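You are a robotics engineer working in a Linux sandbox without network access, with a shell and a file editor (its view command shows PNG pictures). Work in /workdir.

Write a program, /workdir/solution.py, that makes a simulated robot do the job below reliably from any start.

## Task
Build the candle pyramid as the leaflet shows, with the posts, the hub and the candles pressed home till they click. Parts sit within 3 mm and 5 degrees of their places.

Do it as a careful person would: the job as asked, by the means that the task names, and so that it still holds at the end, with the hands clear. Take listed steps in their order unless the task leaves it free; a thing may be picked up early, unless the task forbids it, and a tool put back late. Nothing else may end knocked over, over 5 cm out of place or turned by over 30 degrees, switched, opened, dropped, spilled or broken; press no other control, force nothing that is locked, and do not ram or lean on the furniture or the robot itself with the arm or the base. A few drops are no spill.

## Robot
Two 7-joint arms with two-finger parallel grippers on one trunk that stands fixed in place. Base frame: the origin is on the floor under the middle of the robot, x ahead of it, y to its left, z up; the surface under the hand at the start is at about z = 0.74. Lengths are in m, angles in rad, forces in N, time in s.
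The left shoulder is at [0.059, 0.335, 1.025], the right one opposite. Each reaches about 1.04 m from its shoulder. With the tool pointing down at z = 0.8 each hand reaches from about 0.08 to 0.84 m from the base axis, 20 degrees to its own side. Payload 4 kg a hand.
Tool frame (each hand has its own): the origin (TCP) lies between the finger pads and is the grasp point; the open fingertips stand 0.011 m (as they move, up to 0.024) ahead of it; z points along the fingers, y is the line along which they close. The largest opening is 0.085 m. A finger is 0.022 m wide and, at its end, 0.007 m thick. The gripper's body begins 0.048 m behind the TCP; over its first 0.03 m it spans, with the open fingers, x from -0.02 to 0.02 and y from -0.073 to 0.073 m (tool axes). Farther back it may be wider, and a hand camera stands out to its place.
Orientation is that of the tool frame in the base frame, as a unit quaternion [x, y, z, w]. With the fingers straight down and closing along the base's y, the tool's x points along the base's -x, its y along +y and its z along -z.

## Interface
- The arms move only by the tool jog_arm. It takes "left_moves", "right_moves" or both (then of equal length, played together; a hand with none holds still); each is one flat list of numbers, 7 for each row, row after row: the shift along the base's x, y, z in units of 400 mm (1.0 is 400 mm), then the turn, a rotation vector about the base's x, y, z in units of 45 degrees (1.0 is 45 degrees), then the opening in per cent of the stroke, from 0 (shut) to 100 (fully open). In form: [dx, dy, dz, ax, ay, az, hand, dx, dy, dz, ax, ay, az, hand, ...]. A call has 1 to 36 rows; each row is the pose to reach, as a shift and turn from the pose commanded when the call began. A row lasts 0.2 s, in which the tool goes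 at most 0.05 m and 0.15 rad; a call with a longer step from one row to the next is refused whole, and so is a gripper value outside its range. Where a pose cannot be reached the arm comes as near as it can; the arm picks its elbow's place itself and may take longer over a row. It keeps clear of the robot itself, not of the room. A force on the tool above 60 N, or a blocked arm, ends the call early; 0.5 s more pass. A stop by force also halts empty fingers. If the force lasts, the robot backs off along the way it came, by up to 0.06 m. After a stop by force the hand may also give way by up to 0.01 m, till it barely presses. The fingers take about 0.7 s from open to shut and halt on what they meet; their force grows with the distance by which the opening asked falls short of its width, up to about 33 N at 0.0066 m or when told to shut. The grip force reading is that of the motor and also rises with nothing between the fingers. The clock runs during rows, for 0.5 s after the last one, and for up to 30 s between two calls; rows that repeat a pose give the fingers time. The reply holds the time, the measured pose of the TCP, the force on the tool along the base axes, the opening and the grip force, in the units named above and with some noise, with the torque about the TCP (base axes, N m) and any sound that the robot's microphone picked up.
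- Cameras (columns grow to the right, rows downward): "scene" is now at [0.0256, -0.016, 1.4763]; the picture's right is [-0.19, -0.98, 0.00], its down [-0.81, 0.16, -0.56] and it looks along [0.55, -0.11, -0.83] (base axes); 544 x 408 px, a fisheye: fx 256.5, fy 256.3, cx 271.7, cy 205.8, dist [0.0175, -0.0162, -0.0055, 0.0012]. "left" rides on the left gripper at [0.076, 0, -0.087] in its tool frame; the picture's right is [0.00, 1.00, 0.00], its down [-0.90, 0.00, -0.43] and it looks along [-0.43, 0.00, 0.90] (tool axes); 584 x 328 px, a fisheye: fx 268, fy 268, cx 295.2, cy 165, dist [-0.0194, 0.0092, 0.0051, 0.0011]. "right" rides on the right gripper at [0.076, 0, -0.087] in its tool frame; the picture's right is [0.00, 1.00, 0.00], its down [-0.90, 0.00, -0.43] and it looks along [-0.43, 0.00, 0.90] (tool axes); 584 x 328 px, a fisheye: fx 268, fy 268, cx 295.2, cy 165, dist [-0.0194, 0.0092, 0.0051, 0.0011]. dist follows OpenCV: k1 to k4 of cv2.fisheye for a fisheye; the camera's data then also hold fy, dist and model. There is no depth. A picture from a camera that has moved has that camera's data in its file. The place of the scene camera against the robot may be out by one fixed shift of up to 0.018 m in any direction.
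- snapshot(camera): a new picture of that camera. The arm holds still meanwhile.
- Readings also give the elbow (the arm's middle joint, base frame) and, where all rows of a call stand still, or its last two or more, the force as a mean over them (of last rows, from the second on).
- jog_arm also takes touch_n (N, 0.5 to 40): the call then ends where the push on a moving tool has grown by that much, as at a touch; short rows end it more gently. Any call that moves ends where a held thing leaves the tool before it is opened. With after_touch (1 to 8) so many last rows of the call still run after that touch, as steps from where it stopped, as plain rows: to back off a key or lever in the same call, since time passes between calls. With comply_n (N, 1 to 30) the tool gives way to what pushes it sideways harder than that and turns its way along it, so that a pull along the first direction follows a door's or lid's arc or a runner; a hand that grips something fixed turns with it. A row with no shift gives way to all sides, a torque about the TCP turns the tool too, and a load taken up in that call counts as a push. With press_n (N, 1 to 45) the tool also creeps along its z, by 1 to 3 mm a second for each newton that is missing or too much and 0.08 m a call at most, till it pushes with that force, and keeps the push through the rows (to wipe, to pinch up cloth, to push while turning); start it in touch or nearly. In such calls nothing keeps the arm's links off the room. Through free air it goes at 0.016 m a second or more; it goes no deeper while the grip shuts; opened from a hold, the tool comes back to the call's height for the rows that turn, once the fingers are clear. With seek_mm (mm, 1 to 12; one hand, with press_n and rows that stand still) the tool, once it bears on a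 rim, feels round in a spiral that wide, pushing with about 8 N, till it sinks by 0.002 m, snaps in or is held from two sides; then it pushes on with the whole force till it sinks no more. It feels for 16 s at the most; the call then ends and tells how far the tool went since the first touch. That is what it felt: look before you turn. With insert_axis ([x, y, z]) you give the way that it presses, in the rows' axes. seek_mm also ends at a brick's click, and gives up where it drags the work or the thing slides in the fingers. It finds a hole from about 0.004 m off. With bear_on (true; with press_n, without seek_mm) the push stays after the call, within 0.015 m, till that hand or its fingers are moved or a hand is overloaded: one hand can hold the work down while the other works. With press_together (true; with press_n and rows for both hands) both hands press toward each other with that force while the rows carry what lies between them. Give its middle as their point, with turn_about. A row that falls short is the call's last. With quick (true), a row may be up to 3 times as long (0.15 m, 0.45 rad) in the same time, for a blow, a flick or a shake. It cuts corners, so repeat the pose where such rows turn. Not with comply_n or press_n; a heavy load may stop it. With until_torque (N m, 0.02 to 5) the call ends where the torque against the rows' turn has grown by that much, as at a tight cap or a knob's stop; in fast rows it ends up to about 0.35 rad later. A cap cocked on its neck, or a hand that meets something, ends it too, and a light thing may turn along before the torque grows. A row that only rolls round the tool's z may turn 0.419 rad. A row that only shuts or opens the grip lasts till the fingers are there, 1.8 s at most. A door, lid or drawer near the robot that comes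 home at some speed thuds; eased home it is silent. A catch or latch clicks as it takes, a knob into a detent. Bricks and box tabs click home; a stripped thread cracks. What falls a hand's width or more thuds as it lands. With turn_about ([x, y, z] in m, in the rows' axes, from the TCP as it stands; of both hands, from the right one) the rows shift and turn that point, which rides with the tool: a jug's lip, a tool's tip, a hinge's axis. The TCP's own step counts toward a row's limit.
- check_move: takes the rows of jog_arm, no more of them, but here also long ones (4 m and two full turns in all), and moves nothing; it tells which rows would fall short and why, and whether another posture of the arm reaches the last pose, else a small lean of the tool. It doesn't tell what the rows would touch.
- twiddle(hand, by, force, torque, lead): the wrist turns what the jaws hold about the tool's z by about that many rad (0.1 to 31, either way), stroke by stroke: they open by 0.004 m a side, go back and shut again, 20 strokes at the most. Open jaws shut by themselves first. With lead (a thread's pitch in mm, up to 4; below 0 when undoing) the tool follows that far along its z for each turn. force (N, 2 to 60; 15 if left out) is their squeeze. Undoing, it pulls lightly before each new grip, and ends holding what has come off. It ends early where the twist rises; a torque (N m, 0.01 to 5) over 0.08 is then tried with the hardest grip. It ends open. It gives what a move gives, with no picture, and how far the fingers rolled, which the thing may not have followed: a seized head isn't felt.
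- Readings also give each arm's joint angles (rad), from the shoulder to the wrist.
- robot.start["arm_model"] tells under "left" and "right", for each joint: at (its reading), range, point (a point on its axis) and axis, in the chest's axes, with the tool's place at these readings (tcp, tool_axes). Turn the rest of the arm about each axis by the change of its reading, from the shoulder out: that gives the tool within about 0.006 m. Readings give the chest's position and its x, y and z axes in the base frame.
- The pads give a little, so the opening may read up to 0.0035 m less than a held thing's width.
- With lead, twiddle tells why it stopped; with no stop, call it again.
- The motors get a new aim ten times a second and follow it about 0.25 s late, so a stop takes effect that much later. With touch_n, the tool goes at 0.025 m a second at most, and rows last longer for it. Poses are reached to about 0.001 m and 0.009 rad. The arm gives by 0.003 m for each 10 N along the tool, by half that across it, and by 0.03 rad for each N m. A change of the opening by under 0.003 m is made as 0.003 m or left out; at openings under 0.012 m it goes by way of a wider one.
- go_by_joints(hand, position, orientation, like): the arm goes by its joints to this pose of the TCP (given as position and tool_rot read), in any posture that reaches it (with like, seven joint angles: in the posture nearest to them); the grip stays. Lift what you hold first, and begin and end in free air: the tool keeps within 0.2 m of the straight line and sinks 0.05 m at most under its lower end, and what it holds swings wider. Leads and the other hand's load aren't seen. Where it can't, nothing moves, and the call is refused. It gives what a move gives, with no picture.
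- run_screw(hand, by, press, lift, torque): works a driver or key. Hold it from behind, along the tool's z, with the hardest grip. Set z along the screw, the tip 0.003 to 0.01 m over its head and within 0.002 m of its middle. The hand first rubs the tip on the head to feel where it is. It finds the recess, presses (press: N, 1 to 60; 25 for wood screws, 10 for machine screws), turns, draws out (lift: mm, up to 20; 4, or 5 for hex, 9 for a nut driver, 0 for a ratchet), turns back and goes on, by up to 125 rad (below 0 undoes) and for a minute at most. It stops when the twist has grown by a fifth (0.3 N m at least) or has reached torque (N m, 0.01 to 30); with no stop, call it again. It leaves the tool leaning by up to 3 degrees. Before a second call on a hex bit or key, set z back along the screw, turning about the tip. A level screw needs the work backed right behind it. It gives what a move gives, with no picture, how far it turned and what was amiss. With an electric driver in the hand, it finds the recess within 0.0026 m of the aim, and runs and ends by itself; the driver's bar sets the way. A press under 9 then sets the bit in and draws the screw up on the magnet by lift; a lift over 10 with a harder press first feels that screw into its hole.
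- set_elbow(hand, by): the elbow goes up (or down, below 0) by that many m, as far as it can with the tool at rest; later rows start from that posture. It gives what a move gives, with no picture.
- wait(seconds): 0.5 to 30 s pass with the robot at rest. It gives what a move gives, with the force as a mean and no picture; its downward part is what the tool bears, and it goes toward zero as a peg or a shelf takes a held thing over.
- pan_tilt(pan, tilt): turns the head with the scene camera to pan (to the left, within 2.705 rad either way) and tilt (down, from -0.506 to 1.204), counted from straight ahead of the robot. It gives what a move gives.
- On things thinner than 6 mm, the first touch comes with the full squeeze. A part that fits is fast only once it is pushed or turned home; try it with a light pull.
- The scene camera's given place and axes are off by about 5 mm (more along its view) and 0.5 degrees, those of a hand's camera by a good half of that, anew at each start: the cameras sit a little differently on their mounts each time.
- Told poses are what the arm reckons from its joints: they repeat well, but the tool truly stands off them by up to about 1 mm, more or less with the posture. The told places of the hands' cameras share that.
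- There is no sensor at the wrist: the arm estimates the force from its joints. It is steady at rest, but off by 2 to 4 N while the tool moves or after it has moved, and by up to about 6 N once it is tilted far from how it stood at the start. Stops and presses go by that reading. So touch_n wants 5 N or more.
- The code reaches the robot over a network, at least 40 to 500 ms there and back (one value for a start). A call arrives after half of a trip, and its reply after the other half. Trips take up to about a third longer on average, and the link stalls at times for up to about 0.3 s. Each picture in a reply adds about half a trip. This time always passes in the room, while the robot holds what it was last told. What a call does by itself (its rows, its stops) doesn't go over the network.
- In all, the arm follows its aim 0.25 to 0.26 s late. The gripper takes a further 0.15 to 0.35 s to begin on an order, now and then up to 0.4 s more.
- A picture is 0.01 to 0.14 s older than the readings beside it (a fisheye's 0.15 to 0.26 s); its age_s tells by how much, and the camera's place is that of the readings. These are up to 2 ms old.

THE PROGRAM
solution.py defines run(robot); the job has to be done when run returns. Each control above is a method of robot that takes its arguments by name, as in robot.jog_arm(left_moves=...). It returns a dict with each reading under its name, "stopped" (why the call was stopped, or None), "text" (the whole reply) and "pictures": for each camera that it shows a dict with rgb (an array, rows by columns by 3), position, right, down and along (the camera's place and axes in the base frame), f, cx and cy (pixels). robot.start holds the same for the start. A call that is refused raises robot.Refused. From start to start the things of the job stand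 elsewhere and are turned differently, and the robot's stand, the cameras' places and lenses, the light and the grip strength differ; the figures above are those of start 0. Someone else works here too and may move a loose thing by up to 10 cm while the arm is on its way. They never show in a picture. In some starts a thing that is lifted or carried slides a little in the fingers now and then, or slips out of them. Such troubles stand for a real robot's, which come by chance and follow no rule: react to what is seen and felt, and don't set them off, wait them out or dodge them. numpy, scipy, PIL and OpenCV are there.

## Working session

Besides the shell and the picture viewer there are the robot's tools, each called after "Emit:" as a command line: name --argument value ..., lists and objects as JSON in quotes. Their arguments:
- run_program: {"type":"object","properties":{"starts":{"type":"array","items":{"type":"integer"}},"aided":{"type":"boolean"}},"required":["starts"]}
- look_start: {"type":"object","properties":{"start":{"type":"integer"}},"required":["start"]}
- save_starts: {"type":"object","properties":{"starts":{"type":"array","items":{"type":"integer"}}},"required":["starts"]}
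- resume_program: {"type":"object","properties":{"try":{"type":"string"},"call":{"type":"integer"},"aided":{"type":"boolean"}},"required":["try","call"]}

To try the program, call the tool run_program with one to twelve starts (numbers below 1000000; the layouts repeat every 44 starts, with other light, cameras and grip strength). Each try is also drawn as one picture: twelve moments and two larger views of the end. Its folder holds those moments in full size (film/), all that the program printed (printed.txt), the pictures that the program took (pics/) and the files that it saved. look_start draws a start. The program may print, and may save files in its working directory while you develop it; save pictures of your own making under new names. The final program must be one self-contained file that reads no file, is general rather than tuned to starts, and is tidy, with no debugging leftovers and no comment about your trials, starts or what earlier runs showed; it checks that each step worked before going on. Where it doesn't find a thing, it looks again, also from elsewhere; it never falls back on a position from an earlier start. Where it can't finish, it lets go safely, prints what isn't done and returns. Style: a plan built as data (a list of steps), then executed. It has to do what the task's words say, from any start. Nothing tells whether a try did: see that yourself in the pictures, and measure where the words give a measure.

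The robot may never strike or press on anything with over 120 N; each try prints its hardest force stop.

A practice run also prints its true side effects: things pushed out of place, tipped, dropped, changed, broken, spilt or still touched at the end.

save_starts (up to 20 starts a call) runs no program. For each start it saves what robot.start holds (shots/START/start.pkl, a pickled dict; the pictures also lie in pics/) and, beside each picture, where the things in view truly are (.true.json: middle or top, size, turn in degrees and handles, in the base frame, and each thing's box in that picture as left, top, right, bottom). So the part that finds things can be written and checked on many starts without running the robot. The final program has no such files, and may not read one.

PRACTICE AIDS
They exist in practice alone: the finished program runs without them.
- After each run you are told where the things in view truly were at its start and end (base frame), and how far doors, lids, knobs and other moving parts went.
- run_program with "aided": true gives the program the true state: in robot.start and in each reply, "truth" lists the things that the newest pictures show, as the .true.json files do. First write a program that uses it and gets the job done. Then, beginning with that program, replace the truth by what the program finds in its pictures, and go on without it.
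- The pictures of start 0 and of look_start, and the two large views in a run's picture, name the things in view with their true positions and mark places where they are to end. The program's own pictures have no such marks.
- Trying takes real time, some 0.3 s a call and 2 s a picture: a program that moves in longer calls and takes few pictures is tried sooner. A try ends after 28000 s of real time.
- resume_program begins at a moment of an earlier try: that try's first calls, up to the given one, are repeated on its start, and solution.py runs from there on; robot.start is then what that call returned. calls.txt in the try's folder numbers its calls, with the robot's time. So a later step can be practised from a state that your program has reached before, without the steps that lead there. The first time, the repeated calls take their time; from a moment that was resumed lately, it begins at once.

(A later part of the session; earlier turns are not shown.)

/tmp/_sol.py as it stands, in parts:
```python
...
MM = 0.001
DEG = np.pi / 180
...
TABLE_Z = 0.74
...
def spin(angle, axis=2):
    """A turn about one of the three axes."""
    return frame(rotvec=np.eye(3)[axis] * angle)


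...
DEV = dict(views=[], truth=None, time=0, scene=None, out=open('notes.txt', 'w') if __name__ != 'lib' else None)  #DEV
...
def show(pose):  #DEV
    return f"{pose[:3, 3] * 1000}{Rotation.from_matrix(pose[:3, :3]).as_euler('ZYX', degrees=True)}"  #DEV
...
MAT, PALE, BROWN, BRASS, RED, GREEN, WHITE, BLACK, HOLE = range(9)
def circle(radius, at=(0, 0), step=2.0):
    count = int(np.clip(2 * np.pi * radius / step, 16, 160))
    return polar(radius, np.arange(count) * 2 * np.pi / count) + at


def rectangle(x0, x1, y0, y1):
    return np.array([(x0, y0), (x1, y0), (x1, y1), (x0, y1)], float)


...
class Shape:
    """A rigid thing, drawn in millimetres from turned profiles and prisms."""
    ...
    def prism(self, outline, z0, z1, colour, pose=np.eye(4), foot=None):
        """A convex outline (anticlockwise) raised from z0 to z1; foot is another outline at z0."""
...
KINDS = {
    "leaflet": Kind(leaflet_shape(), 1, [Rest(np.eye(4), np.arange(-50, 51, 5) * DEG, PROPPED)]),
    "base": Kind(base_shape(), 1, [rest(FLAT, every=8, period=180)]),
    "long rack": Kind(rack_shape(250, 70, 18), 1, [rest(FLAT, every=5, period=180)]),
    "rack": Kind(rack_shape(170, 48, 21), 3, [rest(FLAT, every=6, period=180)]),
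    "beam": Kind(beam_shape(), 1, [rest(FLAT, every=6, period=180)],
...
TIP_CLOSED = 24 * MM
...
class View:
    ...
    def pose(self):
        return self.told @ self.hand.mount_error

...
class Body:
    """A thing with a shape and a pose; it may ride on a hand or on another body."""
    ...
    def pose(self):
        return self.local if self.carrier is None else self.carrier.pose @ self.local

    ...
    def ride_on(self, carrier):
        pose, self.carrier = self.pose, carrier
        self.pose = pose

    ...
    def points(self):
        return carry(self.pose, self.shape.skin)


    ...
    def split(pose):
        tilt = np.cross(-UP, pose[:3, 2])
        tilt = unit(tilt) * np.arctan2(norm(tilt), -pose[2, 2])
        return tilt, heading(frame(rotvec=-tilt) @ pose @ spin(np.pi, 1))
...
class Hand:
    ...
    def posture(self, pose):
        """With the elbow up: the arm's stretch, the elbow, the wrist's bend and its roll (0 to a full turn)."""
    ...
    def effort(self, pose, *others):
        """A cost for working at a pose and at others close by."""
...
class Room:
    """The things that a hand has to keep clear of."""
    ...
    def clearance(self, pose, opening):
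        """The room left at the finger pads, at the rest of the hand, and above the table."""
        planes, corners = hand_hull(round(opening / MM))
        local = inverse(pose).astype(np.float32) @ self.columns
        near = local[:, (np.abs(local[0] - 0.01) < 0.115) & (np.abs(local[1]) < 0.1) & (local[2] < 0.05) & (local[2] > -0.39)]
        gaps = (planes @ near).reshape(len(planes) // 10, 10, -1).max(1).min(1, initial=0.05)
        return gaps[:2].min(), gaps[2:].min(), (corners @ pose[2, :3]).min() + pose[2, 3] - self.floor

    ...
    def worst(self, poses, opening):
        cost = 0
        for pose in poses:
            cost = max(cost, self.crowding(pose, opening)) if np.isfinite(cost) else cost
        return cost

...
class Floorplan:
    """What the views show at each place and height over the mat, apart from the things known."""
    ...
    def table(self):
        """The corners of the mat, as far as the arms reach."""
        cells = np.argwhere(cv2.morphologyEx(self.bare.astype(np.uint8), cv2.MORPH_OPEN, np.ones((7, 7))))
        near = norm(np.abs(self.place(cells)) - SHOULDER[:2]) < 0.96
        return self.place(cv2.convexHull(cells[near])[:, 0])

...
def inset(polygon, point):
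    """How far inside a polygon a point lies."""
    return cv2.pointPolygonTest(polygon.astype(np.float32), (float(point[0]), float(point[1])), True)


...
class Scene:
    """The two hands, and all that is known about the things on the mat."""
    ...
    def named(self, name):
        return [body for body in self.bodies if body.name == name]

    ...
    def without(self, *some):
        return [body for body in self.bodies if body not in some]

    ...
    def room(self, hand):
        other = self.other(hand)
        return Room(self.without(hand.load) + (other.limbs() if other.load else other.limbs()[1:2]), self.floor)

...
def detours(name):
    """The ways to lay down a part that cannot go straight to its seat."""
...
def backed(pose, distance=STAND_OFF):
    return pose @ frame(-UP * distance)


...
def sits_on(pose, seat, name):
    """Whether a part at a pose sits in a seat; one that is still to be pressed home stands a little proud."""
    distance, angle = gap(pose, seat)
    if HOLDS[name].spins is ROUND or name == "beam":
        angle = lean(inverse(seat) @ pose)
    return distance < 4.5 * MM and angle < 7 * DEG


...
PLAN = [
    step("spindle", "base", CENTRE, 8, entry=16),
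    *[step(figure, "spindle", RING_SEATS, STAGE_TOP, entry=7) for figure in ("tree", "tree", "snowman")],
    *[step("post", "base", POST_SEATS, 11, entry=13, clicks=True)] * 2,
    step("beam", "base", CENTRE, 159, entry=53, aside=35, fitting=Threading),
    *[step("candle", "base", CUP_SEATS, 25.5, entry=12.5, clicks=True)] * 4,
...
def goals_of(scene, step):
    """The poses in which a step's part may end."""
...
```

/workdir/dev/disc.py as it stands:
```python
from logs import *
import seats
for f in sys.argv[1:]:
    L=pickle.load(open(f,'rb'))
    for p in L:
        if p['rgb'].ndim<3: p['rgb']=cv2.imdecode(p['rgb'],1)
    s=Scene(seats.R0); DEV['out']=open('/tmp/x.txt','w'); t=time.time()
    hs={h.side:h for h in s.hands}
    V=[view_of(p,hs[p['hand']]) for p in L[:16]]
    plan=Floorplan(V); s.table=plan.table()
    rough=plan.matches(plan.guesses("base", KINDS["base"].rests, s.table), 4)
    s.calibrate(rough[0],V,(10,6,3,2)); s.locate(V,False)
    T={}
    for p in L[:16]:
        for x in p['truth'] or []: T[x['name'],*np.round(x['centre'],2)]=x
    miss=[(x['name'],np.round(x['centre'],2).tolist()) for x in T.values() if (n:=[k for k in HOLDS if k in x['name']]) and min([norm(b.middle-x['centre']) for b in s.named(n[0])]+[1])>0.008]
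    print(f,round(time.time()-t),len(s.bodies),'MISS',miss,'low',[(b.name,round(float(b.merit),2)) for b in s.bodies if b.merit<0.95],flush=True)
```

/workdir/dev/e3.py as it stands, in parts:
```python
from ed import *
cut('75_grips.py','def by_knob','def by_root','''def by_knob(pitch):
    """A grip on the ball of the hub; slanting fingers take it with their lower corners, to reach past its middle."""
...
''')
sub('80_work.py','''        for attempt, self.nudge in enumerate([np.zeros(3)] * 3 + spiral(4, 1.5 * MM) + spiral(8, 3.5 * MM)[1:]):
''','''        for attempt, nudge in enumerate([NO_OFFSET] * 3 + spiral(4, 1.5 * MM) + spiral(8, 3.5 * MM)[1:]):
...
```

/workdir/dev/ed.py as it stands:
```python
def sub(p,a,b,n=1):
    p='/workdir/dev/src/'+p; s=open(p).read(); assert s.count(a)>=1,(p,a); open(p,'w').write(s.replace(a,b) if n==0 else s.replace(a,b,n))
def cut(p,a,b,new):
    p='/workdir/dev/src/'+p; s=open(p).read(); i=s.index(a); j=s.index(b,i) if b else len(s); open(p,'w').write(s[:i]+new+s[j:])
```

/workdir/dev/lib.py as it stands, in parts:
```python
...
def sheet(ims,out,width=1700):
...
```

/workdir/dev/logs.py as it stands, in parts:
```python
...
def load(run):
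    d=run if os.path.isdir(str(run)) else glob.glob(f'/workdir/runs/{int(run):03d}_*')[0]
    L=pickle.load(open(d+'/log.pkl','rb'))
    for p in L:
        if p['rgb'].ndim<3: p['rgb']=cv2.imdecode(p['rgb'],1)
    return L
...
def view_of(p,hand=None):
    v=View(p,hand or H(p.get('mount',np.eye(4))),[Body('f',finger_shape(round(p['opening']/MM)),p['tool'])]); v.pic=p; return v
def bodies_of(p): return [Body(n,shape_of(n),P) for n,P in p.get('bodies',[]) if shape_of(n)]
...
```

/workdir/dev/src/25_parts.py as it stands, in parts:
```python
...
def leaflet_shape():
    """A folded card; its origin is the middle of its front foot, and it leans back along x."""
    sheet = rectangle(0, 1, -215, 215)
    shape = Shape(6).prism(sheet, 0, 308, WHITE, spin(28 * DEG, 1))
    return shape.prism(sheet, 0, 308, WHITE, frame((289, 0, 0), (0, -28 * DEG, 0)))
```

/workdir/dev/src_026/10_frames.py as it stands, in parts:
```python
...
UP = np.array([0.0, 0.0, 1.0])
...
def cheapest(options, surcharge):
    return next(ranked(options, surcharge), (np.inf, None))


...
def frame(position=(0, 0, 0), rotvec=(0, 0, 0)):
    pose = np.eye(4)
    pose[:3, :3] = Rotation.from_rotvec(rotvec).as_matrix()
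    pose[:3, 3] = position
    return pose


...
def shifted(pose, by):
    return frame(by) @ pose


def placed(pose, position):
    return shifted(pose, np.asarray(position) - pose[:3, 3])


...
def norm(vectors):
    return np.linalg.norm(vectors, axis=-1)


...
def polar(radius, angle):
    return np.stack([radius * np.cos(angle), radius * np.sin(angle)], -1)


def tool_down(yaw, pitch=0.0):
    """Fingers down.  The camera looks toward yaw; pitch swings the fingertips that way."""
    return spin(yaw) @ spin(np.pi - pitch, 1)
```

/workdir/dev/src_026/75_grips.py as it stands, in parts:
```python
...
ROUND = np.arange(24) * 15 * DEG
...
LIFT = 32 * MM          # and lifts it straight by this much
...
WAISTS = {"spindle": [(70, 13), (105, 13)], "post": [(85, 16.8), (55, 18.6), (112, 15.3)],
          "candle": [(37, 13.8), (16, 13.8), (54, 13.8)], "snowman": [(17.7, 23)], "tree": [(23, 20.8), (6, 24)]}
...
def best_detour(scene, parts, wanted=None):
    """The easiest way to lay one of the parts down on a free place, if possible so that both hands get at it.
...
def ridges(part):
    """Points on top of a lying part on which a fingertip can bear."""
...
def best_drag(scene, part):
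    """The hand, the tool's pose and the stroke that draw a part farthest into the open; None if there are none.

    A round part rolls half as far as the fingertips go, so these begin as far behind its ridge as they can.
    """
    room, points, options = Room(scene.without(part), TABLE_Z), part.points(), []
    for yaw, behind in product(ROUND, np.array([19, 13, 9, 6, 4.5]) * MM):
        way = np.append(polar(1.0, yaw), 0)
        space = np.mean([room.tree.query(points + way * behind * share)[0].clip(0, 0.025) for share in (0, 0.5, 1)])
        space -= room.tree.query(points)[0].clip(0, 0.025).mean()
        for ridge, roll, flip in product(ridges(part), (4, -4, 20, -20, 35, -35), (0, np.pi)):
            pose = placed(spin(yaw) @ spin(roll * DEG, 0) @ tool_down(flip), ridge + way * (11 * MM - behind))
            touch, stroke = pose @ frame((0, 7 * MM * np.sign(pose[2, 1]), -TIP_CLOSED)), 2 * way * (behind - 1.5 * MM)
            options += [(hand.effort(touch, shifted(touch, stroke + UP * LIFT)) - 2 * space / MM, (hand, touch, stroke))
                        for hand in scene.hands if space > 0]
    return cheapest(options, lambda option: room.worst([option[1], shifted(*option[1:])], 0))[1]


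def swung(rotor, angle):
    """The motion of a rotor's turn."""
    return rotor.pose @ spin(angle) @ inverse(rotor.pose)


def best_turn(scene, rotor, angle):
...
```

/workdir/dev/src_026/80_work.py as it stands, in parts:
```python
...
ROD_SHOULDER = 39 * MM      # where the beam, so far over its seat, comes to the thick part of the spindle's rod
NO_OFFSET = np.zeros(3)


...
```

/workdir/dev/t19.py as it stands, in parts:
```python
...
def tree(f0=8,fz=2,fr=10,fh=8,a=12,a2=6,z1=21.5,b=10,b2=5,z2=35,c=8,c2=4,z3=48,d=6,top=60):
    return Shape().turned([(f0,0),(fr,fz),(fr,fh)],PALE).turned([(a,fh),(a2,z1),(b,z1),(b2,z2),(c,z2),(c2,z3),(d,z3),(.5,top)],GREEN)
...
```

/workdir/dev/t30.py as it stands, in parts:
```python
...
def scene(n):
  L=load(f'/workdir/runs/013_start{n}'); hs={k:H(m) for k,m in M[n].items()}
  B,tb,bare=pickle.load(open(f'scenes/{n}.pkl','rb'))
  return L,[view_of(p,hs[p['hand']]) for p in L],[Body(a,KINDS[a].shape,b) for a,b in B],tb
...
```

```bash
cd /workdir/dev; export OMP_NUM_THREADS=1; python3 - <<'E'
from ed import *
cut('25_parts.py','    sheet = rectangle(0, 1, -215, 215)',None,'''    shape = Shape(6).prism(rectangle(0, 1, -211, 211), 0, 303, WHITE, spin(29.4 * DEG, 1))
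    return shape.prism(rectangle(0, 193, -211, 211), 0, 1, WHITE)


''')
E
(python3 disc.py surveys/{20,26,32,17}.pkl ../runs/013_start{19,16}/log.pkl > /tmp/d1.txt 2>&1 &)
grep -v "   mv" ../runs/026_start27/notes.txt | awk -F'[][|]' '$2>=2150 && $2<2400' | cut -c1-220; cat seats.py | head -20
cat > t64.py <<'E'
from logs import *
L=pickle.load(open('../runs/026_start27/log.pkl','rb'))
for i,p in enumerate(L):
    V=[P for n,P in p.get('bodies',[]) if n=='vane' and P[2,3]<0.8]
    if len(V)==1 and p['tag'].startswith('examine'): print(i,p['tag'],show(V[0]))
E
python3 t64.py | head -5
```

```text
[2160|1976|264] examine vane ('[-0.7  0.2  1.4][-0.8 -0.2 -0.5]', 32, 0.68, 0.5)
[2160|1976|264] TRUTH vane [-0.3 -0.4 -1.2] yaw 0.00 -1 tilt 32 31.95
[2160|1976|264] PLAN vane
[2160|1979|267] TURN 2.14 vane left 30.00 of 30.00
[2160|1984|267] elbow 0.09 0.01
[2179|1991|267] host hub [-0.9  0.3 -0.8][ 0.  -0.3  0.1] sup 0.80 0.47 143
[2184|1995|267] closed vane 12.00 of 11.80
[2201|2014|268] track hub [0.4 0.7 0.9][ 0.4  0.6 -0.1] sup 0.65 0.40 250
[2201|2014|268] PLAN vane 5.84 left [540.7 154.  775.3][-14.4  31.2 144.7] [711.3  36.2 985.8][116.3  23.5 179. ] 33.80
[2212|2024|270] pre vane [ 0.2  0.1 -0.4][-0.  -0.1  0.4] sup 0.77 0.65 175
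[2212|2024|270] TRUTH vane [-0.5 -0.8 -0.9] yaw 0.00 0 tilt 32 31.92
[2217|2027|270] closed vane 12.00 of 11.80
[2228|2039|271] held vane [ 0.2  0.1 -0.6][ 0.9  0.5 -0.2] sup 0.84 0.58 156
[2228|2039|271] TRUTH vane [-0.4 -0.5 -1.5] yaw 117.00 117 tilt 1 1.76
[2230|2042|271] held vane [ 0.  -0.2 -0.3][-0.1 -0.1 -0.1] sup 0.75 0.53 156
[2230|2042|271] TRUTH vane [-0.3 -0.2 -0.7] yaw 117.00 116 tilt 1 1.77
[2230|2042|271] host hub [ 1.8 -1.6 -0.9][-0.1  0.1  0.8] sup 0.71 0.51 124
[2233|2046|271] held vane [-0.3  0.1  0.1][0.  0.3 0.2] sup 0.87 0.66 138
[2233|2046|271] TRUTH vane [ 0.  -0.4 -1.2] yaw 118.00 118 tilt 1 0.77
[2233|2046|271] host hub [ 0.3 -0.2 -0.3][ 0.1 -0.2  0.1] sup 0.71 0.46 164
[2238|2051|271] TOUCH vane (0.0, 0.0) [-0.2 -0.6 13.7][-0.3 -0.3 -0.2]
[2242|2055|271] held vane [0.2 0.4 0. ][ 0.2  0.  -0.3] sup 0.81 0.53 156
[2242|2055|272] TRUTH vane [ 0.5 -0.5 -1. ] yaw 118.00 117 tilt 1 1.53
[2243|2058|272] held vane [ 0.4 -0.9 -0.2][-0.9 -0.8 -0. ] sup 0.77 0.50 156
[2243|2058|272] TRUTH vane [0.  0.1 0.4] yaw 118.00 117 tilt 1 1.67
[2243|2058|272] host hub [-0.3 -0.4 -0.4][-0.1 -0.2 -0.4] sup 0.82 0.56 128
[2246|2062|272] held vane [-0.2  0.4  0.1][0.8 0.5 0.1] sup 0.85 0.63 156
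[2246|2062|272] TRUTH vane [-0.4 -0.7 -0.8] yaw 118.00 118 tilt 1 1.78
[2246|2062|272] host hub [ 0.1 -0.2 -0.1][-0.1 -0.1 -0.1] sup 0.75 0.47 166
[2252|2070|272] TOUCH vane (0.0, 0.0) [0.7 0.4 1.9][-0.1  0.1  0.1]
[2264|2080|273] track hub [-2.3  2.4  0.1][-0.2  0.2 -0.3] sup 0.69 0.47 214
[2264|2080|273] CHECK vane [0.4 0.3 0.8][-2.7 -2.   0.1] sup 0.62 0.51 324
[2264|2080|273] TRUTH vane [ 0.6  0.1 -1.3] yaw 117.00 117 tilt 4 0.99
[2264|2080|273] PLAN vane
[2290|2107|281] examine vane ('[-0.2 -0.3 -0.4][-1.  -0.1 -0.2]', 31, 0.79, 0.51)
[2290|2107|281] TRUTH vane [-0.3  0.2 -0. ] yaw -100.00 -100 tilt 32 31.35
[2290|2107|281] PLAN vane
[2290|2110|284] DRAG vane right [ 501.6 -197.9  789.3][   0.    0. -176.] [-35.   0.   0.]
[2332|2148|293] examine vane ('[75.9  5.5  8.7][-9.7 57.4  5.6]', 85, 0.4, 0.26)
[2354|2171|301] examine vane ('[-141.4   85.1   -0.1][ -8.3 -11.2  -2.2]', 18, 0.56, 0.18)
# cost of the seats alone, for base poses
from lib import *
class R0:
    start=pickle.load(open('/workdir/shots/0/start.pkl','rb'))
def sweep(x,y,yaw,only=None):
    s=Scene(R0); s.floor=TABLE_Z; base=Body('base',KINDS['base'].shape,frame((x,y,TABLE_Z))@spin(yaw*DEG)); s.bodies=[base]; out=[]
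    for st in PLAN:
        host=s.named(st.host)[0]; hold=HOLDS[st.part]; room=Room(s.bodies,TABLE_Z); hov=st.entry+HOVER; best=(np.inf,)
        p0=host.pose
        for a in ((0,) if st.host=='base' or len(st.seats)==1 else np.arange(0,360,30)):
            host.pose=p0@spin(a*DEG); goals=goals_of(s,st); room=Room(s.bodies,TABLE_Z)
            if only and st.part not in only: best=(0,'-',0,goals[0],host.pose); break
            c,o=cheapest([(g.cost,(h,g)) for h in s.hands for g in hold.grips],lambda o:best_setting(room,o[0],[q@o[1].end for q in goals],o[1].width,hov)[0])
            if c<best[0]:
                P=best_setting(room,o[0],[q@o[1].end for q in goals],o[1].width,hov)[1]
                best=(c,o[0].side[0],np.degrees(np.arcsin(np.clip(o[1].pose[2,0],-1,1))),P@inverse(o[1].end),host.pose)
            if best[0]<3: break
        if len(best)==1: host.pose=p0; best=(np.inf,'-',0,goals_of(s,st)[0],p0)
        host.pose=best[4]; b=Body(st.part,KINDS[st.part].shape,best[3]); b.ride_on(host); s.bodies.append(b)
        if not only or st.part in only: out.append(f"{st.part[:2]}{best[0]:.1f}{best[1]}{best[2]:.0f}")
230 examine vane [ 491.7  -198.84  753.31][-100.29   10.91  -29.57]
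434 examine vane [463.73   7.46 754.86][-99.84   6.11 159.09]
456 examine vane [ 705.29 -234.31  751.31][-93.54   5.71  11.35]
522 examine vane [ 547.29 -242.78  755.62][91.5  -1.08 80.86]
```

```bash
cd /workdir/dev; export OMP_NUM_THREADS=1; cat /tmp/d1.txt; awk -F'[][|]' '$2>=2290 && $2<2325' ../runs/026_start27/notes.txt | cut -c1-240; cat > fromlog.py <<'E'
from logs import *
import seats
def scene_at(run,i,built=None):
    L=pickle.load(open(run+'/log.pkl','rb'))
    for p in L[:16]: p['rgb']=cv2.imdecode(p['rgb'],1)
    s=Scene(seats.R0); DEV['out']=sys.stdout; s.table=Floorplan([view_of(p) for p in L[:16]]).table(); s.floor=TABLE_Z
    for h in s.hands: h.pose=h.home; h.roll=h.posture(h.home)[3]
    s.bodies=bodies_of(L[i])
    for st in PLAN:
        for part,goal in product([b for b in s.named(st.part) if not b.carrier],goals_of(s,st)):
            if sits_on(part.pose,goal,part.name): part.ride_on(s.named(st.host)[0]); break
    return s,L
def plot(s,extra=(),S=900):
    im=np.full((int(.9*S),int(1.4*S),3),255,np.uint8); P=lambda p:np.c_[(0.7-p[:,1])*S,(1.1-p[:,0])*S].astype(np.int32)
    cv2.polylines(im,[P(s.table)],True,(0,160,0))
    pts=np.vstack([b.points() for b in s.bodies]); pts=pts[np.argsort(pts[:,2])]
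    col=cv2.applyColorMap(np.clip((pts[:,2]-.74)/.25*255,0,255).astype(np.uint8)[:,None],cv2.COLORMAP_JET)[:,0]
    for p,c in zip(P(pts),col): cv2.circle(im,tuple(map(int,p)),1,tuple(map(int,c)),-1)
    for e in extra:
        for p in P(e): cv2.circle(im,tuple(map(int,p)),2,(0,0,0),-1)
    return im
E
cat > t65.py <<'E'
from fromlog import *
s,L=scene_at('../runs/026_start27',230)
pickle.dump(([(b.name,b.pose,b.carrier and b.carrier.name) for b in s.bodies],s.table),open('scenes/edge27.pkl','wb'))
ims=[plot(s)]
for i in (228,229,230): L[i]['rgb']=cv2.imdecode(L[i]['rgb'],1); ims.append(L[i]['rgb'][...,::-1])
sheet(ims,'/workdir/v/a.png',1900)
v=[b for b in s.named('vane') if not b.carrier][0]; room=Room(s.without(v),TABLE_Z)
for h in s.hands:
    R=[(round(g.cost,1),round(h.effort(v.pose@g.pose,backed(v.pose@g.pose)),1),(np.array(room.clearance(v.pose@g.pose,g.width+5*MM))*1000).round().tolist()) for g in detours('vane')[0].grips]
    R=[r for r in R if np.isfinite(r[1])]; print(h.side,len(R),sorted(R,key=lambda r:-min(r[2][0]-1,r[2][1]-4,r[2][2]-.5))[:6])
E
python3 t65.py
```

```text
[2290|2098|275]    mv r 23 [ 498.6 -262.6  838.1] err [-0.7 -0.2  0.2][ 0.1 -0.2  0.1] w 24.80 F [-0.4  0.2  0.5] q [ 0.1  0.6  0.1  1.7 -0.2  0.9 -0.9]  
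[2290|2107|281] examine vane ('[-0.2 -0.3 -0.4][-1.  -0.1 -0.2]', 31, 0.79, 0.51)
[2290|2107|281] TRUTH vane [-0.3  0.2 -0. ] yaw -100.00 -100 tilt 32 31.35
[2290|2107|281] PLAN vane
[2290|2110|284] DRAG vane right [ 501.6 -197.9  789.3][   0.    0. -176.] [-35.   0.   0.]
[2300|2115|284]    mv r 2 [ 498.6 -262.6  838.1] err [0. 0. 0.][0. 0. 0.] w 0.00 F [-0.4  0.2  0.5] q [ 0.1  0.6  0.1  1.7 -0.2  0.9 -0.9]  
[2305|2117|284]    mv r 18 [ 501.8 -197.6  809.2] err [ 0.2  0.3 -0.1][-0.1 -0.1 -0.1] w 0.00 F [-0.7  0.9 -0.1] q [ 0.1  0.7 -0.2  1.8  0.1  0.7 -0.3]  
[2308|2119|284]    mv r 15 [ 502.8 -197.9  789.9] err [1.2 0.  5.6][ 0.  -0.1 -0.1] w 0.00 F [0.1 1.  0.9] q [ 0.1  0.7 -0.2  1.8  0.1  0.6 -0.3] {'touch_n': 6} stopped in row 13 (right hand): the force on the tool changed by as much as
[2313|2124|284]    mv r 23 [ 466.6 -198.4  784.4] err [-1.2 -0.5 -5.5][-0.1  0.1  0. ] w 0.00 F [-0.4  0.8 -0.4] q [ 0.1  0.7 -0.2  1.9  0.1  0.5 -0.3] {'press_n': 4, 'insert_axis': [0, 0, -1]} 
[2315|2125|284]    mv r 7 [ 466.9 -198.3  816.8] err [0.3 0.1 0.4][ 0.1 -0.1 -0. ] w 0.00 F [0.3 1.7 0.6] q [ 0.1  0.6 -0.2  1.9  0.1  0.6 -0.3]   heard: thud
[2318|2127|284]    mv r 11 [ 493.  -247.9  838.4] err [-0.5  0.6  0.2][-0.   0.4  0.2] w 0.00 F [-0.3  1.6 -0.7] q [ 0.1  0.7 -0.1  1.7 -0.   1.  -0.5]  
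[2323|2131|284]    mv r 23 [ 472.5 -213.1  838.3] err [-0.  -0.8  0.1][ 0.2  0.  -0.4] w 0.00 F [ 1.3 -0.7 -0.5] q [ 0.1  0.6 -0.4  1.8  0.5  0.9  0.6]  
left 86 [(np.float64(3.3), np.float64(1.6), [6.0, 28.0, -1.0]), (np.float64(3.3), np.float64(1.6), [6.0, 28.0, -1.0]), (np.float64(3.5), np.float64(1.6), [4.0, 27.0, -2.0]), (np.float64(3.5), np.float64(1.5), [4.0, 27.0, -2.0]), (np.float64(4.8), np.float64(1.4), [3.0, 21.0, -2.0]), (np.float64(4.8), np.float64(1.4), [3.0, 21.0, -2.0])]
right 176 [(np.float64(4.8), np.float64(1.1), [3.0, 21.0, -2.0]), (np.float64(4.8), np.float64(1.1), [3.0, 21.0, -2.0]), (5.7, np.float64(2.4), [-2.0, 26.0, 11.0]), (np.float64(5.0), np.float64(1.1), [3.0, 19.0, -3.0]), (np.float64(5.0), np.float64(1.1), [3.0, 19.0, -3.0]), (4.7, np.float64(2.9), [-3.0, 24.0, 9.0])]
```

View /workdir/v/a.png

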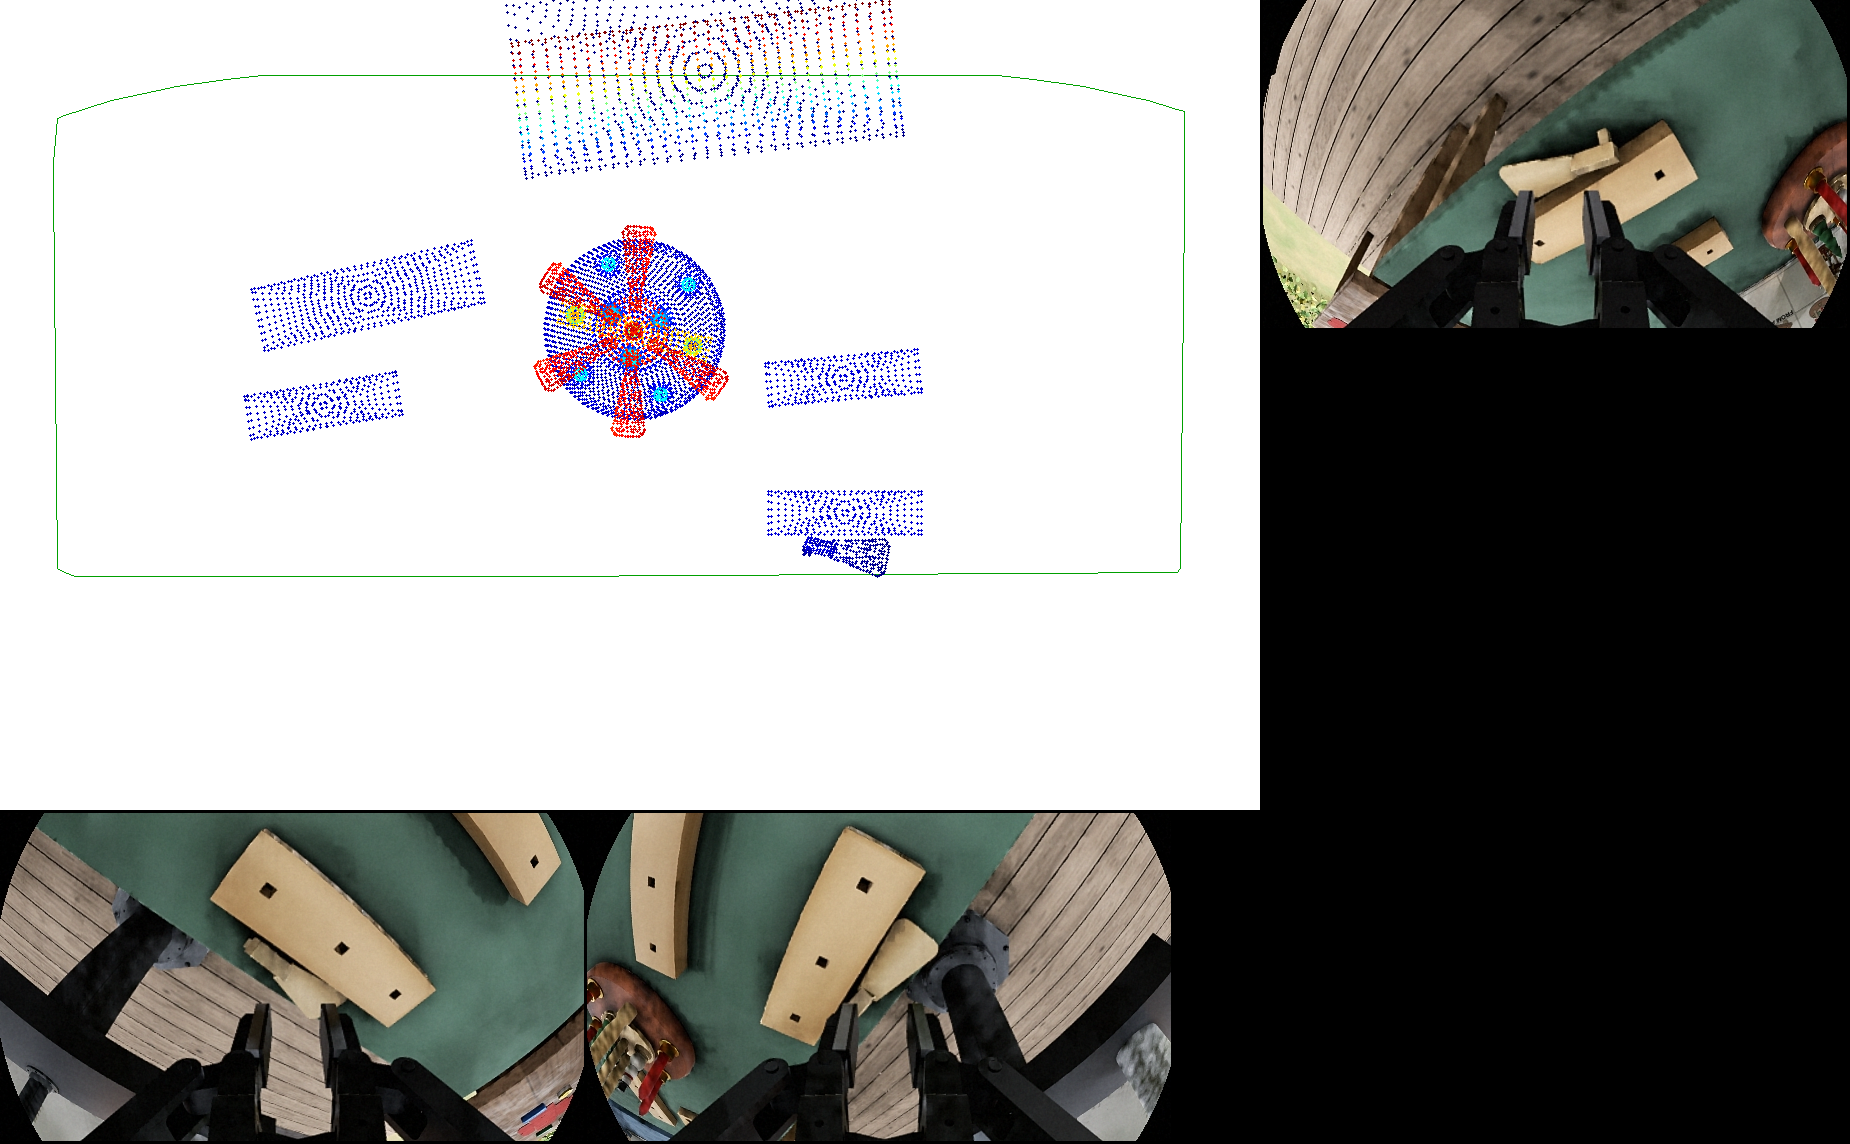

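```bash
cd /workdir/dev; export OMP_NUM_THREADS=1; cat /tmp/d1.txt; python3 - <<'E'
from ed import *
cut('75_grips.py','''    room, points, options = Room(scene.without(part), TABLE_Z), part.points(), []''','''    return cheapest(options, lambda option: room.worst([option[1], shifted''','''    room, points, options = Room(scene.without(part), TABLE_Z), part.points(), []
    handle = points[norm(points - part.pose[:3, 3]) < 0.025] if part.name == "vane" else points
    shares = (0.25, 0.5) if part.name in WAISTS else (0.33, 0.67, 1)

    def openness(stroke):
        brink = np.mean([max(0.015 - inset(scene.table, point + stroke), 0) for point in points[::20]])
        return np.mean([room.tree.query(handle + stroke * share)[0].clip(0, 0.025) for share in shares]) - 2 * brink

    for yaw, behind in product(ROUND, np.array([19, 13, 9, 6, 4.5]) * MM):
        way = np.append(polar(1.0, yaw), 0)
        stroke = 2 * way * (behind - 1.5 * MM)
        gain = openness(stroke) - openness(NO_OFFSET)
        for ridge, roll, flip in product(ridges(part), (4, -4, 20, -20, 35, -35), (0, np.pi)):
            pose = placed(spin(yaw) @ spin(roll * DEG, 0) @ tool_down(flip), ridge + way * (11 * MM - behind))
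            touch = pose @ frame((0, 7 * MM * np.sign(pose[2, 1]), -TIP_CLOSED))
            options += [(hand.effort(touch, shifted(touch, stroke + UP * LIFT)) - 1.5 * gain / MM, (hand, touch, stroke))
                        for hand in scene.hands if gain > 0]
''')
sub('80_work.py','NO_OFFSET = np.zeros(3)\n','')
E
grep -n "^UP\|^MM\|^DEG" src/10_frames.py; sed -i 's/^UP = .*/&\nNO_OFFSET = np.zeros(3)/' src/10_frames.py
cat >> fromlog.py <<'E'
def scene_of(f):
    B,tb=pickle.load(open(f,'rb')); s=Scene(seats.R0); DEV['out']=sys.stdout
    for h in s.hands: h.pose=h.home; h.roll=h.posture(h.home)[3]
    s.bodies=[Body(a,KINDS[a].shape,b) for a,b,c in B]; s.table=tb; s.floor=TABLE_Z
    for b,(a,_,c) in zip(s.bodies,B):
        if c: b.ride_on(s.named(c)[0])
    return s
E
cat > t66.py <<'E'
from fromlog import *
s=scene_of('scenes/edge27.pkl')
v=[b for b in s.named('vane') if not b.carrier][0]
for k in range(4):
    h,t,st=best_drag(s,v); print(h.side,show(t),st*1000); v.pose=shifted(v.pose,st); t=time.time()
    m=best_detour(s,[v]); print(show(v.pose),m and m.cost,time.time()-t)
    if m: break
E
python3 t66.py
```

```text
surveys/20.pkl 22 24 MISS [] low [('rack', 0.92)]
19:MM = 0.001
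20:DEG = np.pi / 180
21:UP = np.array([0.0, 0.0, 1.0])
right [ 487.15 -199.76  789.28][ 105.    0. -176.] [-2.33  8.69  0.  ]
[ 489.37 -190.15  753.31][-100.29   10.91  -29.57] None 2.31821870803833
right [ 485.93 -202.52  789.28][  90.    0. -176.] [ 0. 35.  0.]
[ 489.37 -155.15  753.31][-100.29   10.91  -29.57] None 2.242551803588867
right [ 484.04 -165.87  789.28][  75.    0. -176.] [ 9.06 33.81  0.  ]
[ 498.43 -121.34  753.31][-100.29   10.91  -29.57] 4.808003094610646 1.0559353828430176
```

```bash
cd /workdir/dev; cat /tmp/d1.txt; for d in ../runs/02[3-6]_*; do echo $d $(grep "PLAN candle\|TURN.* beam" $d/notes.txt | awk '{ if ($2=="TURN") printf "TURN(%s) ", $6; else printf "%s ", ($4==""?"none":$4)}' | tr ' ' '\n' | uniq | tr '\n' ' '); done;  awk -F'[][|]' '$2>=1815 && $2<1870' ../runs/026_start32/notes.txt | cut -c1-220; cat src/50_hand.py
```

```text
surveys/20.pkl 22 24 MISS [] low [('rack', 0.92)]
surveys/26.pkl 22 24 MISS [] low [('rack', 0.88), ('spindle', 0.89), ('post', 0.92)]
../runs/023_start21 2.90 2.91 3.93 3.92 14.56 TURN(30.00) 7.58 TURN(60.00) 2.91 4.73 TURN(-54.68) TURN(-33.35) TURN(-4.24) TURN(-3.87)
../runs/024_start15 1.94 1.92 2.98 3.46 3.62 4.51 4.44
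../runs/024_start20 2.35 2.32 2.76 2.75 14.04 TURN(45.00) 5.41 11.13 TURN(60.00) 3.15 TURN(-67.70) TURN(-36.28)
../runs/024_start27
../runs/025_start15
../runs/025_start17 1.97 1.98 2.00 7.27 13.68 TURN(-120.00) 1.93 1.92 TURN(119.95)
../runs/025_start25 2.05 2.06 3.29 3.28 3.23 3.28 3.29 4.54 4.57
../runs/025_start27 2.58 2.55 2.59 2.55 13.98 TURN(-80.00) 5.00 5.15 5.54 5.48 TURN(79.60)
../runs/026_start15 1.91 1.93 2.96 4.20 5.00 5.02
../runs/026_start22 1.78 1.76 1.95 1.92 2.93 4.30
../runs/026_start23 1.61 1.58 1.64 1.62 1.73 1.70 2.09
../runs/026_start24 1.77 2.10 2.08 2.38 2.48 2.60
../runs/026_start26
../runs/026_start27 2.64 2.58 2.55 13.91 TURN(-80.00) 5.29 5.11 5.34 5.38 TURN(79.57)
../runs/026_start28 1.87 1.86 2.12 2.11 2.77 2.75 3.39 3.52
../runs/026_start32 2.48 2.47 2.68 2.72 10.81 TURN(-60.00) 3.37 4.51 TURN(58.90)
[1818|1670|194]    mv r 24 [ 735.4 -199.   993.7] err [ 0.6 -0.4 -0.4][ 0.2 -0.   0.2] w 21.50 F [-1.4 -0.9 -1.7] q [ 0.3  0.7  0.2  1.1 -0.1  1.  -0.2]  
[1820|1671|194]    mv r 2 [ 734.5 -198.2  994.4] err [-0.3  0.4  0.3][-0.2 -0.   0.2] w 21.50 F [ 1.3 -0.6 -1.7] q [ 0.3  0.7  0.2  1.1 -0.1  1.  -0.2]  
[1820|1672|194] CHECK candle [-0.3  0.1  0.5][ 0.8  0.8 -0. ] sup 0.76 0.65 85
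[1820|1672|194] TURN 2.34 beam right 58.90 of 58.90
[1824|1674|194]    mv r 14 [ 655.1 -188.5  976.1] err [-0.2 -0.9 -0.2][ 0.1 -0.  -0.1] w 48.80 F [ 1.  -0.5 -0.5] q [ 0.1  0.5 -0.1  1.5 -0.2  0.8  0.5]  
[1824|1675|194] host base [ 1.2 -0.3  0. ][ 0.   0.  -0.3] sup 0.76 0.41 232
[1826|1675|194]    mv r 3 [ 661.8 -184.3  963.2] err [0.1 0.2 0.5][ 0.1 -0.   0.2] w 48.80 F [ 1.1 -0.5 -1.2] q [ 0.1  0.5 -0.1  1.5 -0.2  0.7  0.5]  
[1829|1677|194]    mv r 11 [ 676.  -175.4  925.6] err [ 0.5  0.3 -0.6][ 0.  -0.  -0.3] w 48.80 F [ 0.5 -0.2 -1.3] q [ 0.1  0.6 -0.1  1.5 -0.2  0.7  0.5] {'touch_n': 9} 
[1831|1679|194]    mv r 2 [ 676.  -175.3  925.9] err [0.  0.1 0.3][ 0.  -0.1 -0. ] w 26.00 F [ 0.6 -0.4 -1.5] q [ 0.1  0.6 -0.1  1.5 -0.2  0.7  0.5]  
[1831|1679|194] closed beam 26.00 of 26.00
[1836|1689|194]    mv r 21 [ 690.3 -173.6  927.5] err [-0.  -1.6  1.3][-0.3 -0.1 -0.5] w 26.50 F [ 1.4 -1.2  1.9] q [-0.1  0.9 -0.4  0.9 -0.1  1.3  1.5]  
[1838|1691|194]    mv r 2 [ 689.6 -172.6  926. ] err [-0.7  1.  -1.5][-0.1  0.1  0.6] w 48.50 F [-0.1 -0.9  0.9] q [-0.1  0.9 -0.4  0.9 -0.1  1.3  1.5]  
[1839|1693|194]    mv r 5 [ 690.1 -188.2  962.7] err [0.1 0.3 0. ][0. 0. 0.] w 48.50 F [ 0.3 -1.2 -1.9] q [-0.1  0.9 -0.4  0.8 -0.1  1.4  1.5]  
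[1845|1696|195]    mv r 22 [ 611.4 -135.6  994.3] err [0.4 0.3 0.1][ 0.4  0.  -0.1] w 48.50 F [ 1.  -0.1 -1.3] q [ 0.1  0.7 -0.5  1.2  0.4  1.3  2.1]  
[1851|1700|195]    mv r 24 [ 634.6 -146.3  994.3] err [-0.5 -0.1  0.1][ 0.3  0.1 -0. ] w 48.50 F [-1.4  0.3 -0.7] q [ 0.3  0.7  0.   1.  -0.   1.3 -0. ]  
[1856|1702|195]    mv r 24 [ 667.6 -233.8  994.2] err [-0. -0.  0.][-0.1  0.3  0.1] w 48.50 F [ 0.9  0.  -0.8] q [ 0.2  0.8  0.4  0.9 -0.4  1.5 -1.7]  
[1861|1706|195]    mv r 17 [ 572.2 -252.3  936.4] err [0.6 0.1 0.1][ 0.  -0.2  0.2] w 48.50 F [ 2.  -0.4 -1. ] q [ 0.   0.4  0.2  2.1 -1.3  0.6 -1.2]  
[1867|1710|195]    mv r 24 [ 648.9 -182.2  995.4] err [-0.6 -0.3 -1.1][ 0.2 -0.1 -0.1] w 48.50 F [-0.4  0.3 -1.2] q [ 0.3  0.5  0.1  1.5 -0.2  0.8 -0.2]  
# ---------------------------------------------------------------- arms

UPPER_ARM, FOREARM, WRIST_TO_TCP, FULL_REACH = 0.42, 0.314, 0.3095, 0.72
SHOULDER = np.array([0.059, 0.335, 0])     # the left one, from the chest
CAMERA_IN_TOOL = frame((0.075, 0, -0.086), (-0.349, -0.349, 1.542))


def wrist_of(pose):
    return pose[:3, 3] - pose[:3, 2] * WRIST_TO_TCP


def line(start, end, step=0.04, turn_step=0.12, winding=0):
    """Poses from start to end; the tool's heading makes so many extra full turns on the way."""
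    def split(pose):
        tilt = np.cross(-UP, pose[:3, 2])
        tilt = unit(tilt) * np.arctan2(norm(tilt), -pose[2, 2])
        return tilt, heading(frame(rotvec=-tilt) @ pose @ spin(np.pi, 1))
    (tilt0, yaw0), (tilt1, yaw1) = split(start), split(end)
    shift, yaw = end[:3, 3] - start[:3, 3], wrap(yaw1 - yaw0) + 2 * np.pi * winding
    count = int(np.ceil(max(norm(shift) / step, (abs(yaw) + norm(tilt1 - tilt0)) / turn_step, 1)))
    return [frame(start[:3, 3] + shift * t, tilt0 + (tilt1 - tilt0) * t) @ tool_down(yaw0 + yaw * t)
            for t in np.arange(1, count + 1) / count]


class Hand:
    """One arm with its gripper and its camera."""

    def __init__(self, robot, side):
        self.robot, self.side = robot, side
        self.sign = 1 if side == "left" else -1
        self.shoulder = robot.start["chest position"] + SHOULDER * (1, self.sign, 1)
        self.home = placed(tool_down(self.sign * 60 * DEG), (0.36, self.sign * 0.56, 1.1))
        self.mount_error = np.eye(4)
        self.grip = FULL_OPENING
        self.load = None
        self.clicks = 0
        self.stuck = False      # a joint has come to its end
        self.read(robot.start)

    def read(self, reply):
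        def mine(name):
            return np.array(reply[f"{self.side}_{name}"])
        self.pose = frame(mine("position"), Rotation.from_quat(mine("tool_rot")).as_rotvec())
        self.opening, self.force = float(mine("opening")), mine("ft_force")
        self.joints, self.elbow = mine("joint angles"), mine("elbow")
        self.flipped = self.joints[5] < -0.2    # the wrist is bent the other way round
        self.roll = self.posture(self.pose)[3] if self.flipped else np.pi - self.sign * self.joints[6]
        heard = reply["text"].partition("heard")[2]
        self.clicks += "snap" in heard or "click" in heard
        return reply

    def fingers(self):
        return Body("fingers", finger_shape(round(self.opening / MM)), self.pose)

    def limbs(self):
        wrist = wrist_of(self.pose)
        toward = Rotation.align_vectors([self.elbow - wrist], [UP])[0].as_rotvec()
        return [self.fingers(), Body("wrist", wrist_shape(), self.pose), Body("arm", forearm_shape(), frame(wrist, toward))]

    def imagined(self, pose, opening, load=None):
        """This hand as it would be at another pose."""
        ghost = copy.copy(self)
        ghost.pose, ghost.roll, ghost.load = pose, self.posture(pose)[3], load
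        ghost.grip = ghost.opening = opening
        return ghost

    def rows(self, poses):
        return [float(number) for pose in poses
                for number in (*(pose[:3, 3] - self.pose[:3, 3]) / 0.4, *turn_between(self.pose, pose) / (45 * DEG),
                               np.clip(100 * self.grip / FULL_OPENING, 0, 100))]

    def call(self, control, **arguments):
        try:
            return self.read(control(**arguments))
        except self.robot.Refused as refusal:
            raise Trouble(f"the {self.side} arm refused: {refusal}") from None

    def play(self, poses, **options):
        reply = self.call(self.robot.jog_arm, **{f"{self.side}_moves": self.rows(poses)}, **options)
        dev_move(self, poses, options, reply)  #DEV
        return reply

    def follow(self, poses, **options):
        """Goes through the poses and comes to rest at the last."""
        poses = list(poses) + [poses[-1]] * 2
        while poses:
            some, poses = poses[:24], poses[24:]
            stopped = self.play(some, **options)["stopped"]
            distance, angle = gap(self.pose, some[-1])
            if stopped or distance > 6 * MM or angle > 2.5 * DEG:
                self.stuck = not stopped
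                raise Trouble(f"the {self.side} hand did not get there ({stopped or 'out of reach'})")

    def glide(self, pose, step=0.02, **options):
        self.follow(line(self.pose, pose, step), **options)

        self.grip = opening
        self.play([self.pose] * 2)

    def straighten(self):
        """Goes home from high in the air, into the posture that the reach is reckoned for."""
        self.play(line(self.pose, placed(self.pose, (*self.pose[:2, 3], 1.13)), 0.03))
        self.stuck = False
        like = [-0.64, 0.2, 0, 1.4, 0, 1.5, self.sign * (np.pi - self.posture(self.home)[3])]
        self.call(self.robot.go_by_joints, hand=self.side, position=(self.home[:3, 3] + UP * 0.03).tolist(),
                  orientation=Rotation.from_matrix(self.home[:3, :3]).as_quat().tolist(), like=like)

    def raise_elbow(self):
        sag = self.posture(self.pose)[1][2] - self.elbow[2]
        if sag > 0.02:
            self.call(self.robot.set_elbow, hand=self.side, by=float(sag))
            note("elbow", sag, self.posture(self.pose)[1][2] - self.elbow[2])  #DEV

    def look(self):
        reply = self.robot.snapshot(camera=self.side)
        DEV["truth"] = reply.get("truth")  #DEV
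        picture = reply["pictures"][self.side]
        view = View(picture, self, [self.fingers()])
        dev_view(view, picture)  #DEV
        return view

    def posture(self, pose):
        """With the elbow up: the arm's stretch, the elbow, the wrist's bend and its roll (0 to a full turn)."""
        wrist = wrist_of(pose)
        stretch, way = norm(wrist - self.shoulder), unit(wrist - self.shoulder)
        cosine = np.clip((UPPER_ARM ** 2 + stretch ** 2 - FOREARM ** 2) / (2 * UPPER_ARM * stretch), -1, 1)
        elbow = self.shoulder + UPPER_ARM * (cosine * way + np.sqrt(1 - cosine ** 2) * unit(UP - way * way[2]))
        x, y, z = unit(wrist - elbow) @ pose[:3, :3]
        return stretch, elbow, np.arccos(z), np.arctan2(-y, -x) % (2 * np.pi)

    def strain(self, pose):
        """How near a pose is to the arm's limits; 1 or more is out of reach."""
        stretch, _, bend, roll = self.posture(pose)
        ahead = wrist_of(pose)[0] - self.shoulder[0]
        margins = ((FULL_REACH - stretch) / 0.08, (stretch - 0.31) / 0.06, (ahead - 0.05) / 0.1,
                   (1.98 - bend) / 0.25, (bend - 0.3) / 0.3, (min(roll, 2 * np.pi - roll) - 0.4) / 0.5)
        return max(1 - min(margins), 0)

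    def effort(self, pose, *others):
        """A cost for working at a pose and at others close by."""
        strain = self.strain(pose) if pose[2, 2] < -0.25 else 1
        strain = max(strain, *map(self.strain, others)) if strain < 1 else 1
        if strain >= 1:
            return np.inf
        return (4 * strain ** 2 + 0.5 * np.arccos(np.clip(-pose[2, 2], -1, 1)) + norm(pose[:2, 3] - self.shoulder[:2])
                + 0.1 * abs(self.posture(pose)[3] - np.pi))

    def reaches(self, pose):
        stretch, _, bend, _ = self.posture(pose)
        return 0.29 < stretch < FULL_REACH + 8 * MM and 0.22 < bend < 2.02

    def can_follow(self, poses):
        """Whether the arm reaches the poses without winding its wrist to the stop."""
        rolls = np.unwrap([self.roll] + [self.posture(pose)[3] for pose in [self.pose] + poses])[1:]
        wound = np.abs(rolls - np.pi)
        return wound.max() < max(np.pi - 0.3, wound[0] + 0.05) and wound[-1] < np.pi and all(map(self.reaches, poses))
```

```bash
cd /workdir/dev; export OMP_NUM_THREADS=1; cat > t67.py <<'E'
from logs import *
L=pickle.load(open('../runs/026_start32/log.pkl','rb'))
last=None
for i,p in enumerate(L):
    T={t['name'].split()[-1]:t for t in p['truth'] or []}
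    s=' '.join(f"{k}:{(np.array(T[k]['centre'])*1000).round().astype(int).tolist()} y{T[k]['yaw']} t{T[k]['tilt']}" for k in T if k in('base','beam','crossbeam'))
    if i>120 and s!=last and i<260: print(i,p['tag'],s)
    last=s
print(T.keys())
E
python3 t67.py | tail -32
```

```text
121 host post base:[678, -160, 759] y-100.0 t0 beam:[679, -182, 967] y88.0 t1
122 held beam base:[678, -160, 759] y-100.0 t0 beam:[711, -179, 979] y88.0 t1
123 host post base:[678, -160, 759] y-100.0 t0 beam:[642, -176, 979] y88.0 t1
124 host post base:[678, -160, 759] y-100.0 t0 beam:[677, -178, 966] y89.0 t1
125 held beam base:[678, -160, 759] y-100.0 t0 beam:[711, -184, 978] y89.0 t0
126 host post base:[678, -160, 759] y-100.0 t0 beam:[641, -182, 977] y89.0 t2
127 host post base:[678, -160, 759] y-100.0 t0 beam:[676, -185, 965] y89.0 t0
128 held beam base:[678, -160, 759] y-100.0 t0 beam:[716, -182, 979] y89.0 t1
129 host post base:[678, -160, 759] y-100.0 t0 beam:[645, -180, 979] y89.0 t1
130 host post base:[678, -160, 759] y-100.0 t0 beam:[681, -179, 965] y89.0 t1
131 held beam base:[678, -160, 759] y-100.0 t0 beam:[536, -90, 779] y-73.0 t2
132  base:[678, -160, 759] y-100.0 t0 beam:[537, -90, 746] y-74.0 t0
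142 held beam base:[678, -160, 759] y-100.0 t0 beam:[643, -160, 978] y89.0 t0
143 host post base:[678, -160, 759] y-100.0 t0 beam:[713, -160, 978] y89.0 t1
144 host post base:[678, -160, 759] y-100.0 t0 beam:[678, -161, 965] y89.0 t0
145  base:[678, -160, 759] y-100.0 t0 beam:[687, -162, 905] y89.0 t0
153 host base base:[678, -160, 759] y-100.0 t0 beam:[687, -162, 905] y88.0 t0
166  base:[679, -161, 759] y-155.0 t0 beam:[682, -168, 905] y32.0 t0
188  base:[679, -161, 759] y-155.0 t0 beam:[683, -169, 905] y32.0 t0
191  base:[668, -161, 759] y-110.0 t0 beam:[679, -163, 898] y80.0 t10
dict_keys(['base', 'spindle', 'snowman', 'tree', 'beam', 'vane', 'post', 'hub', 'candle'])
```

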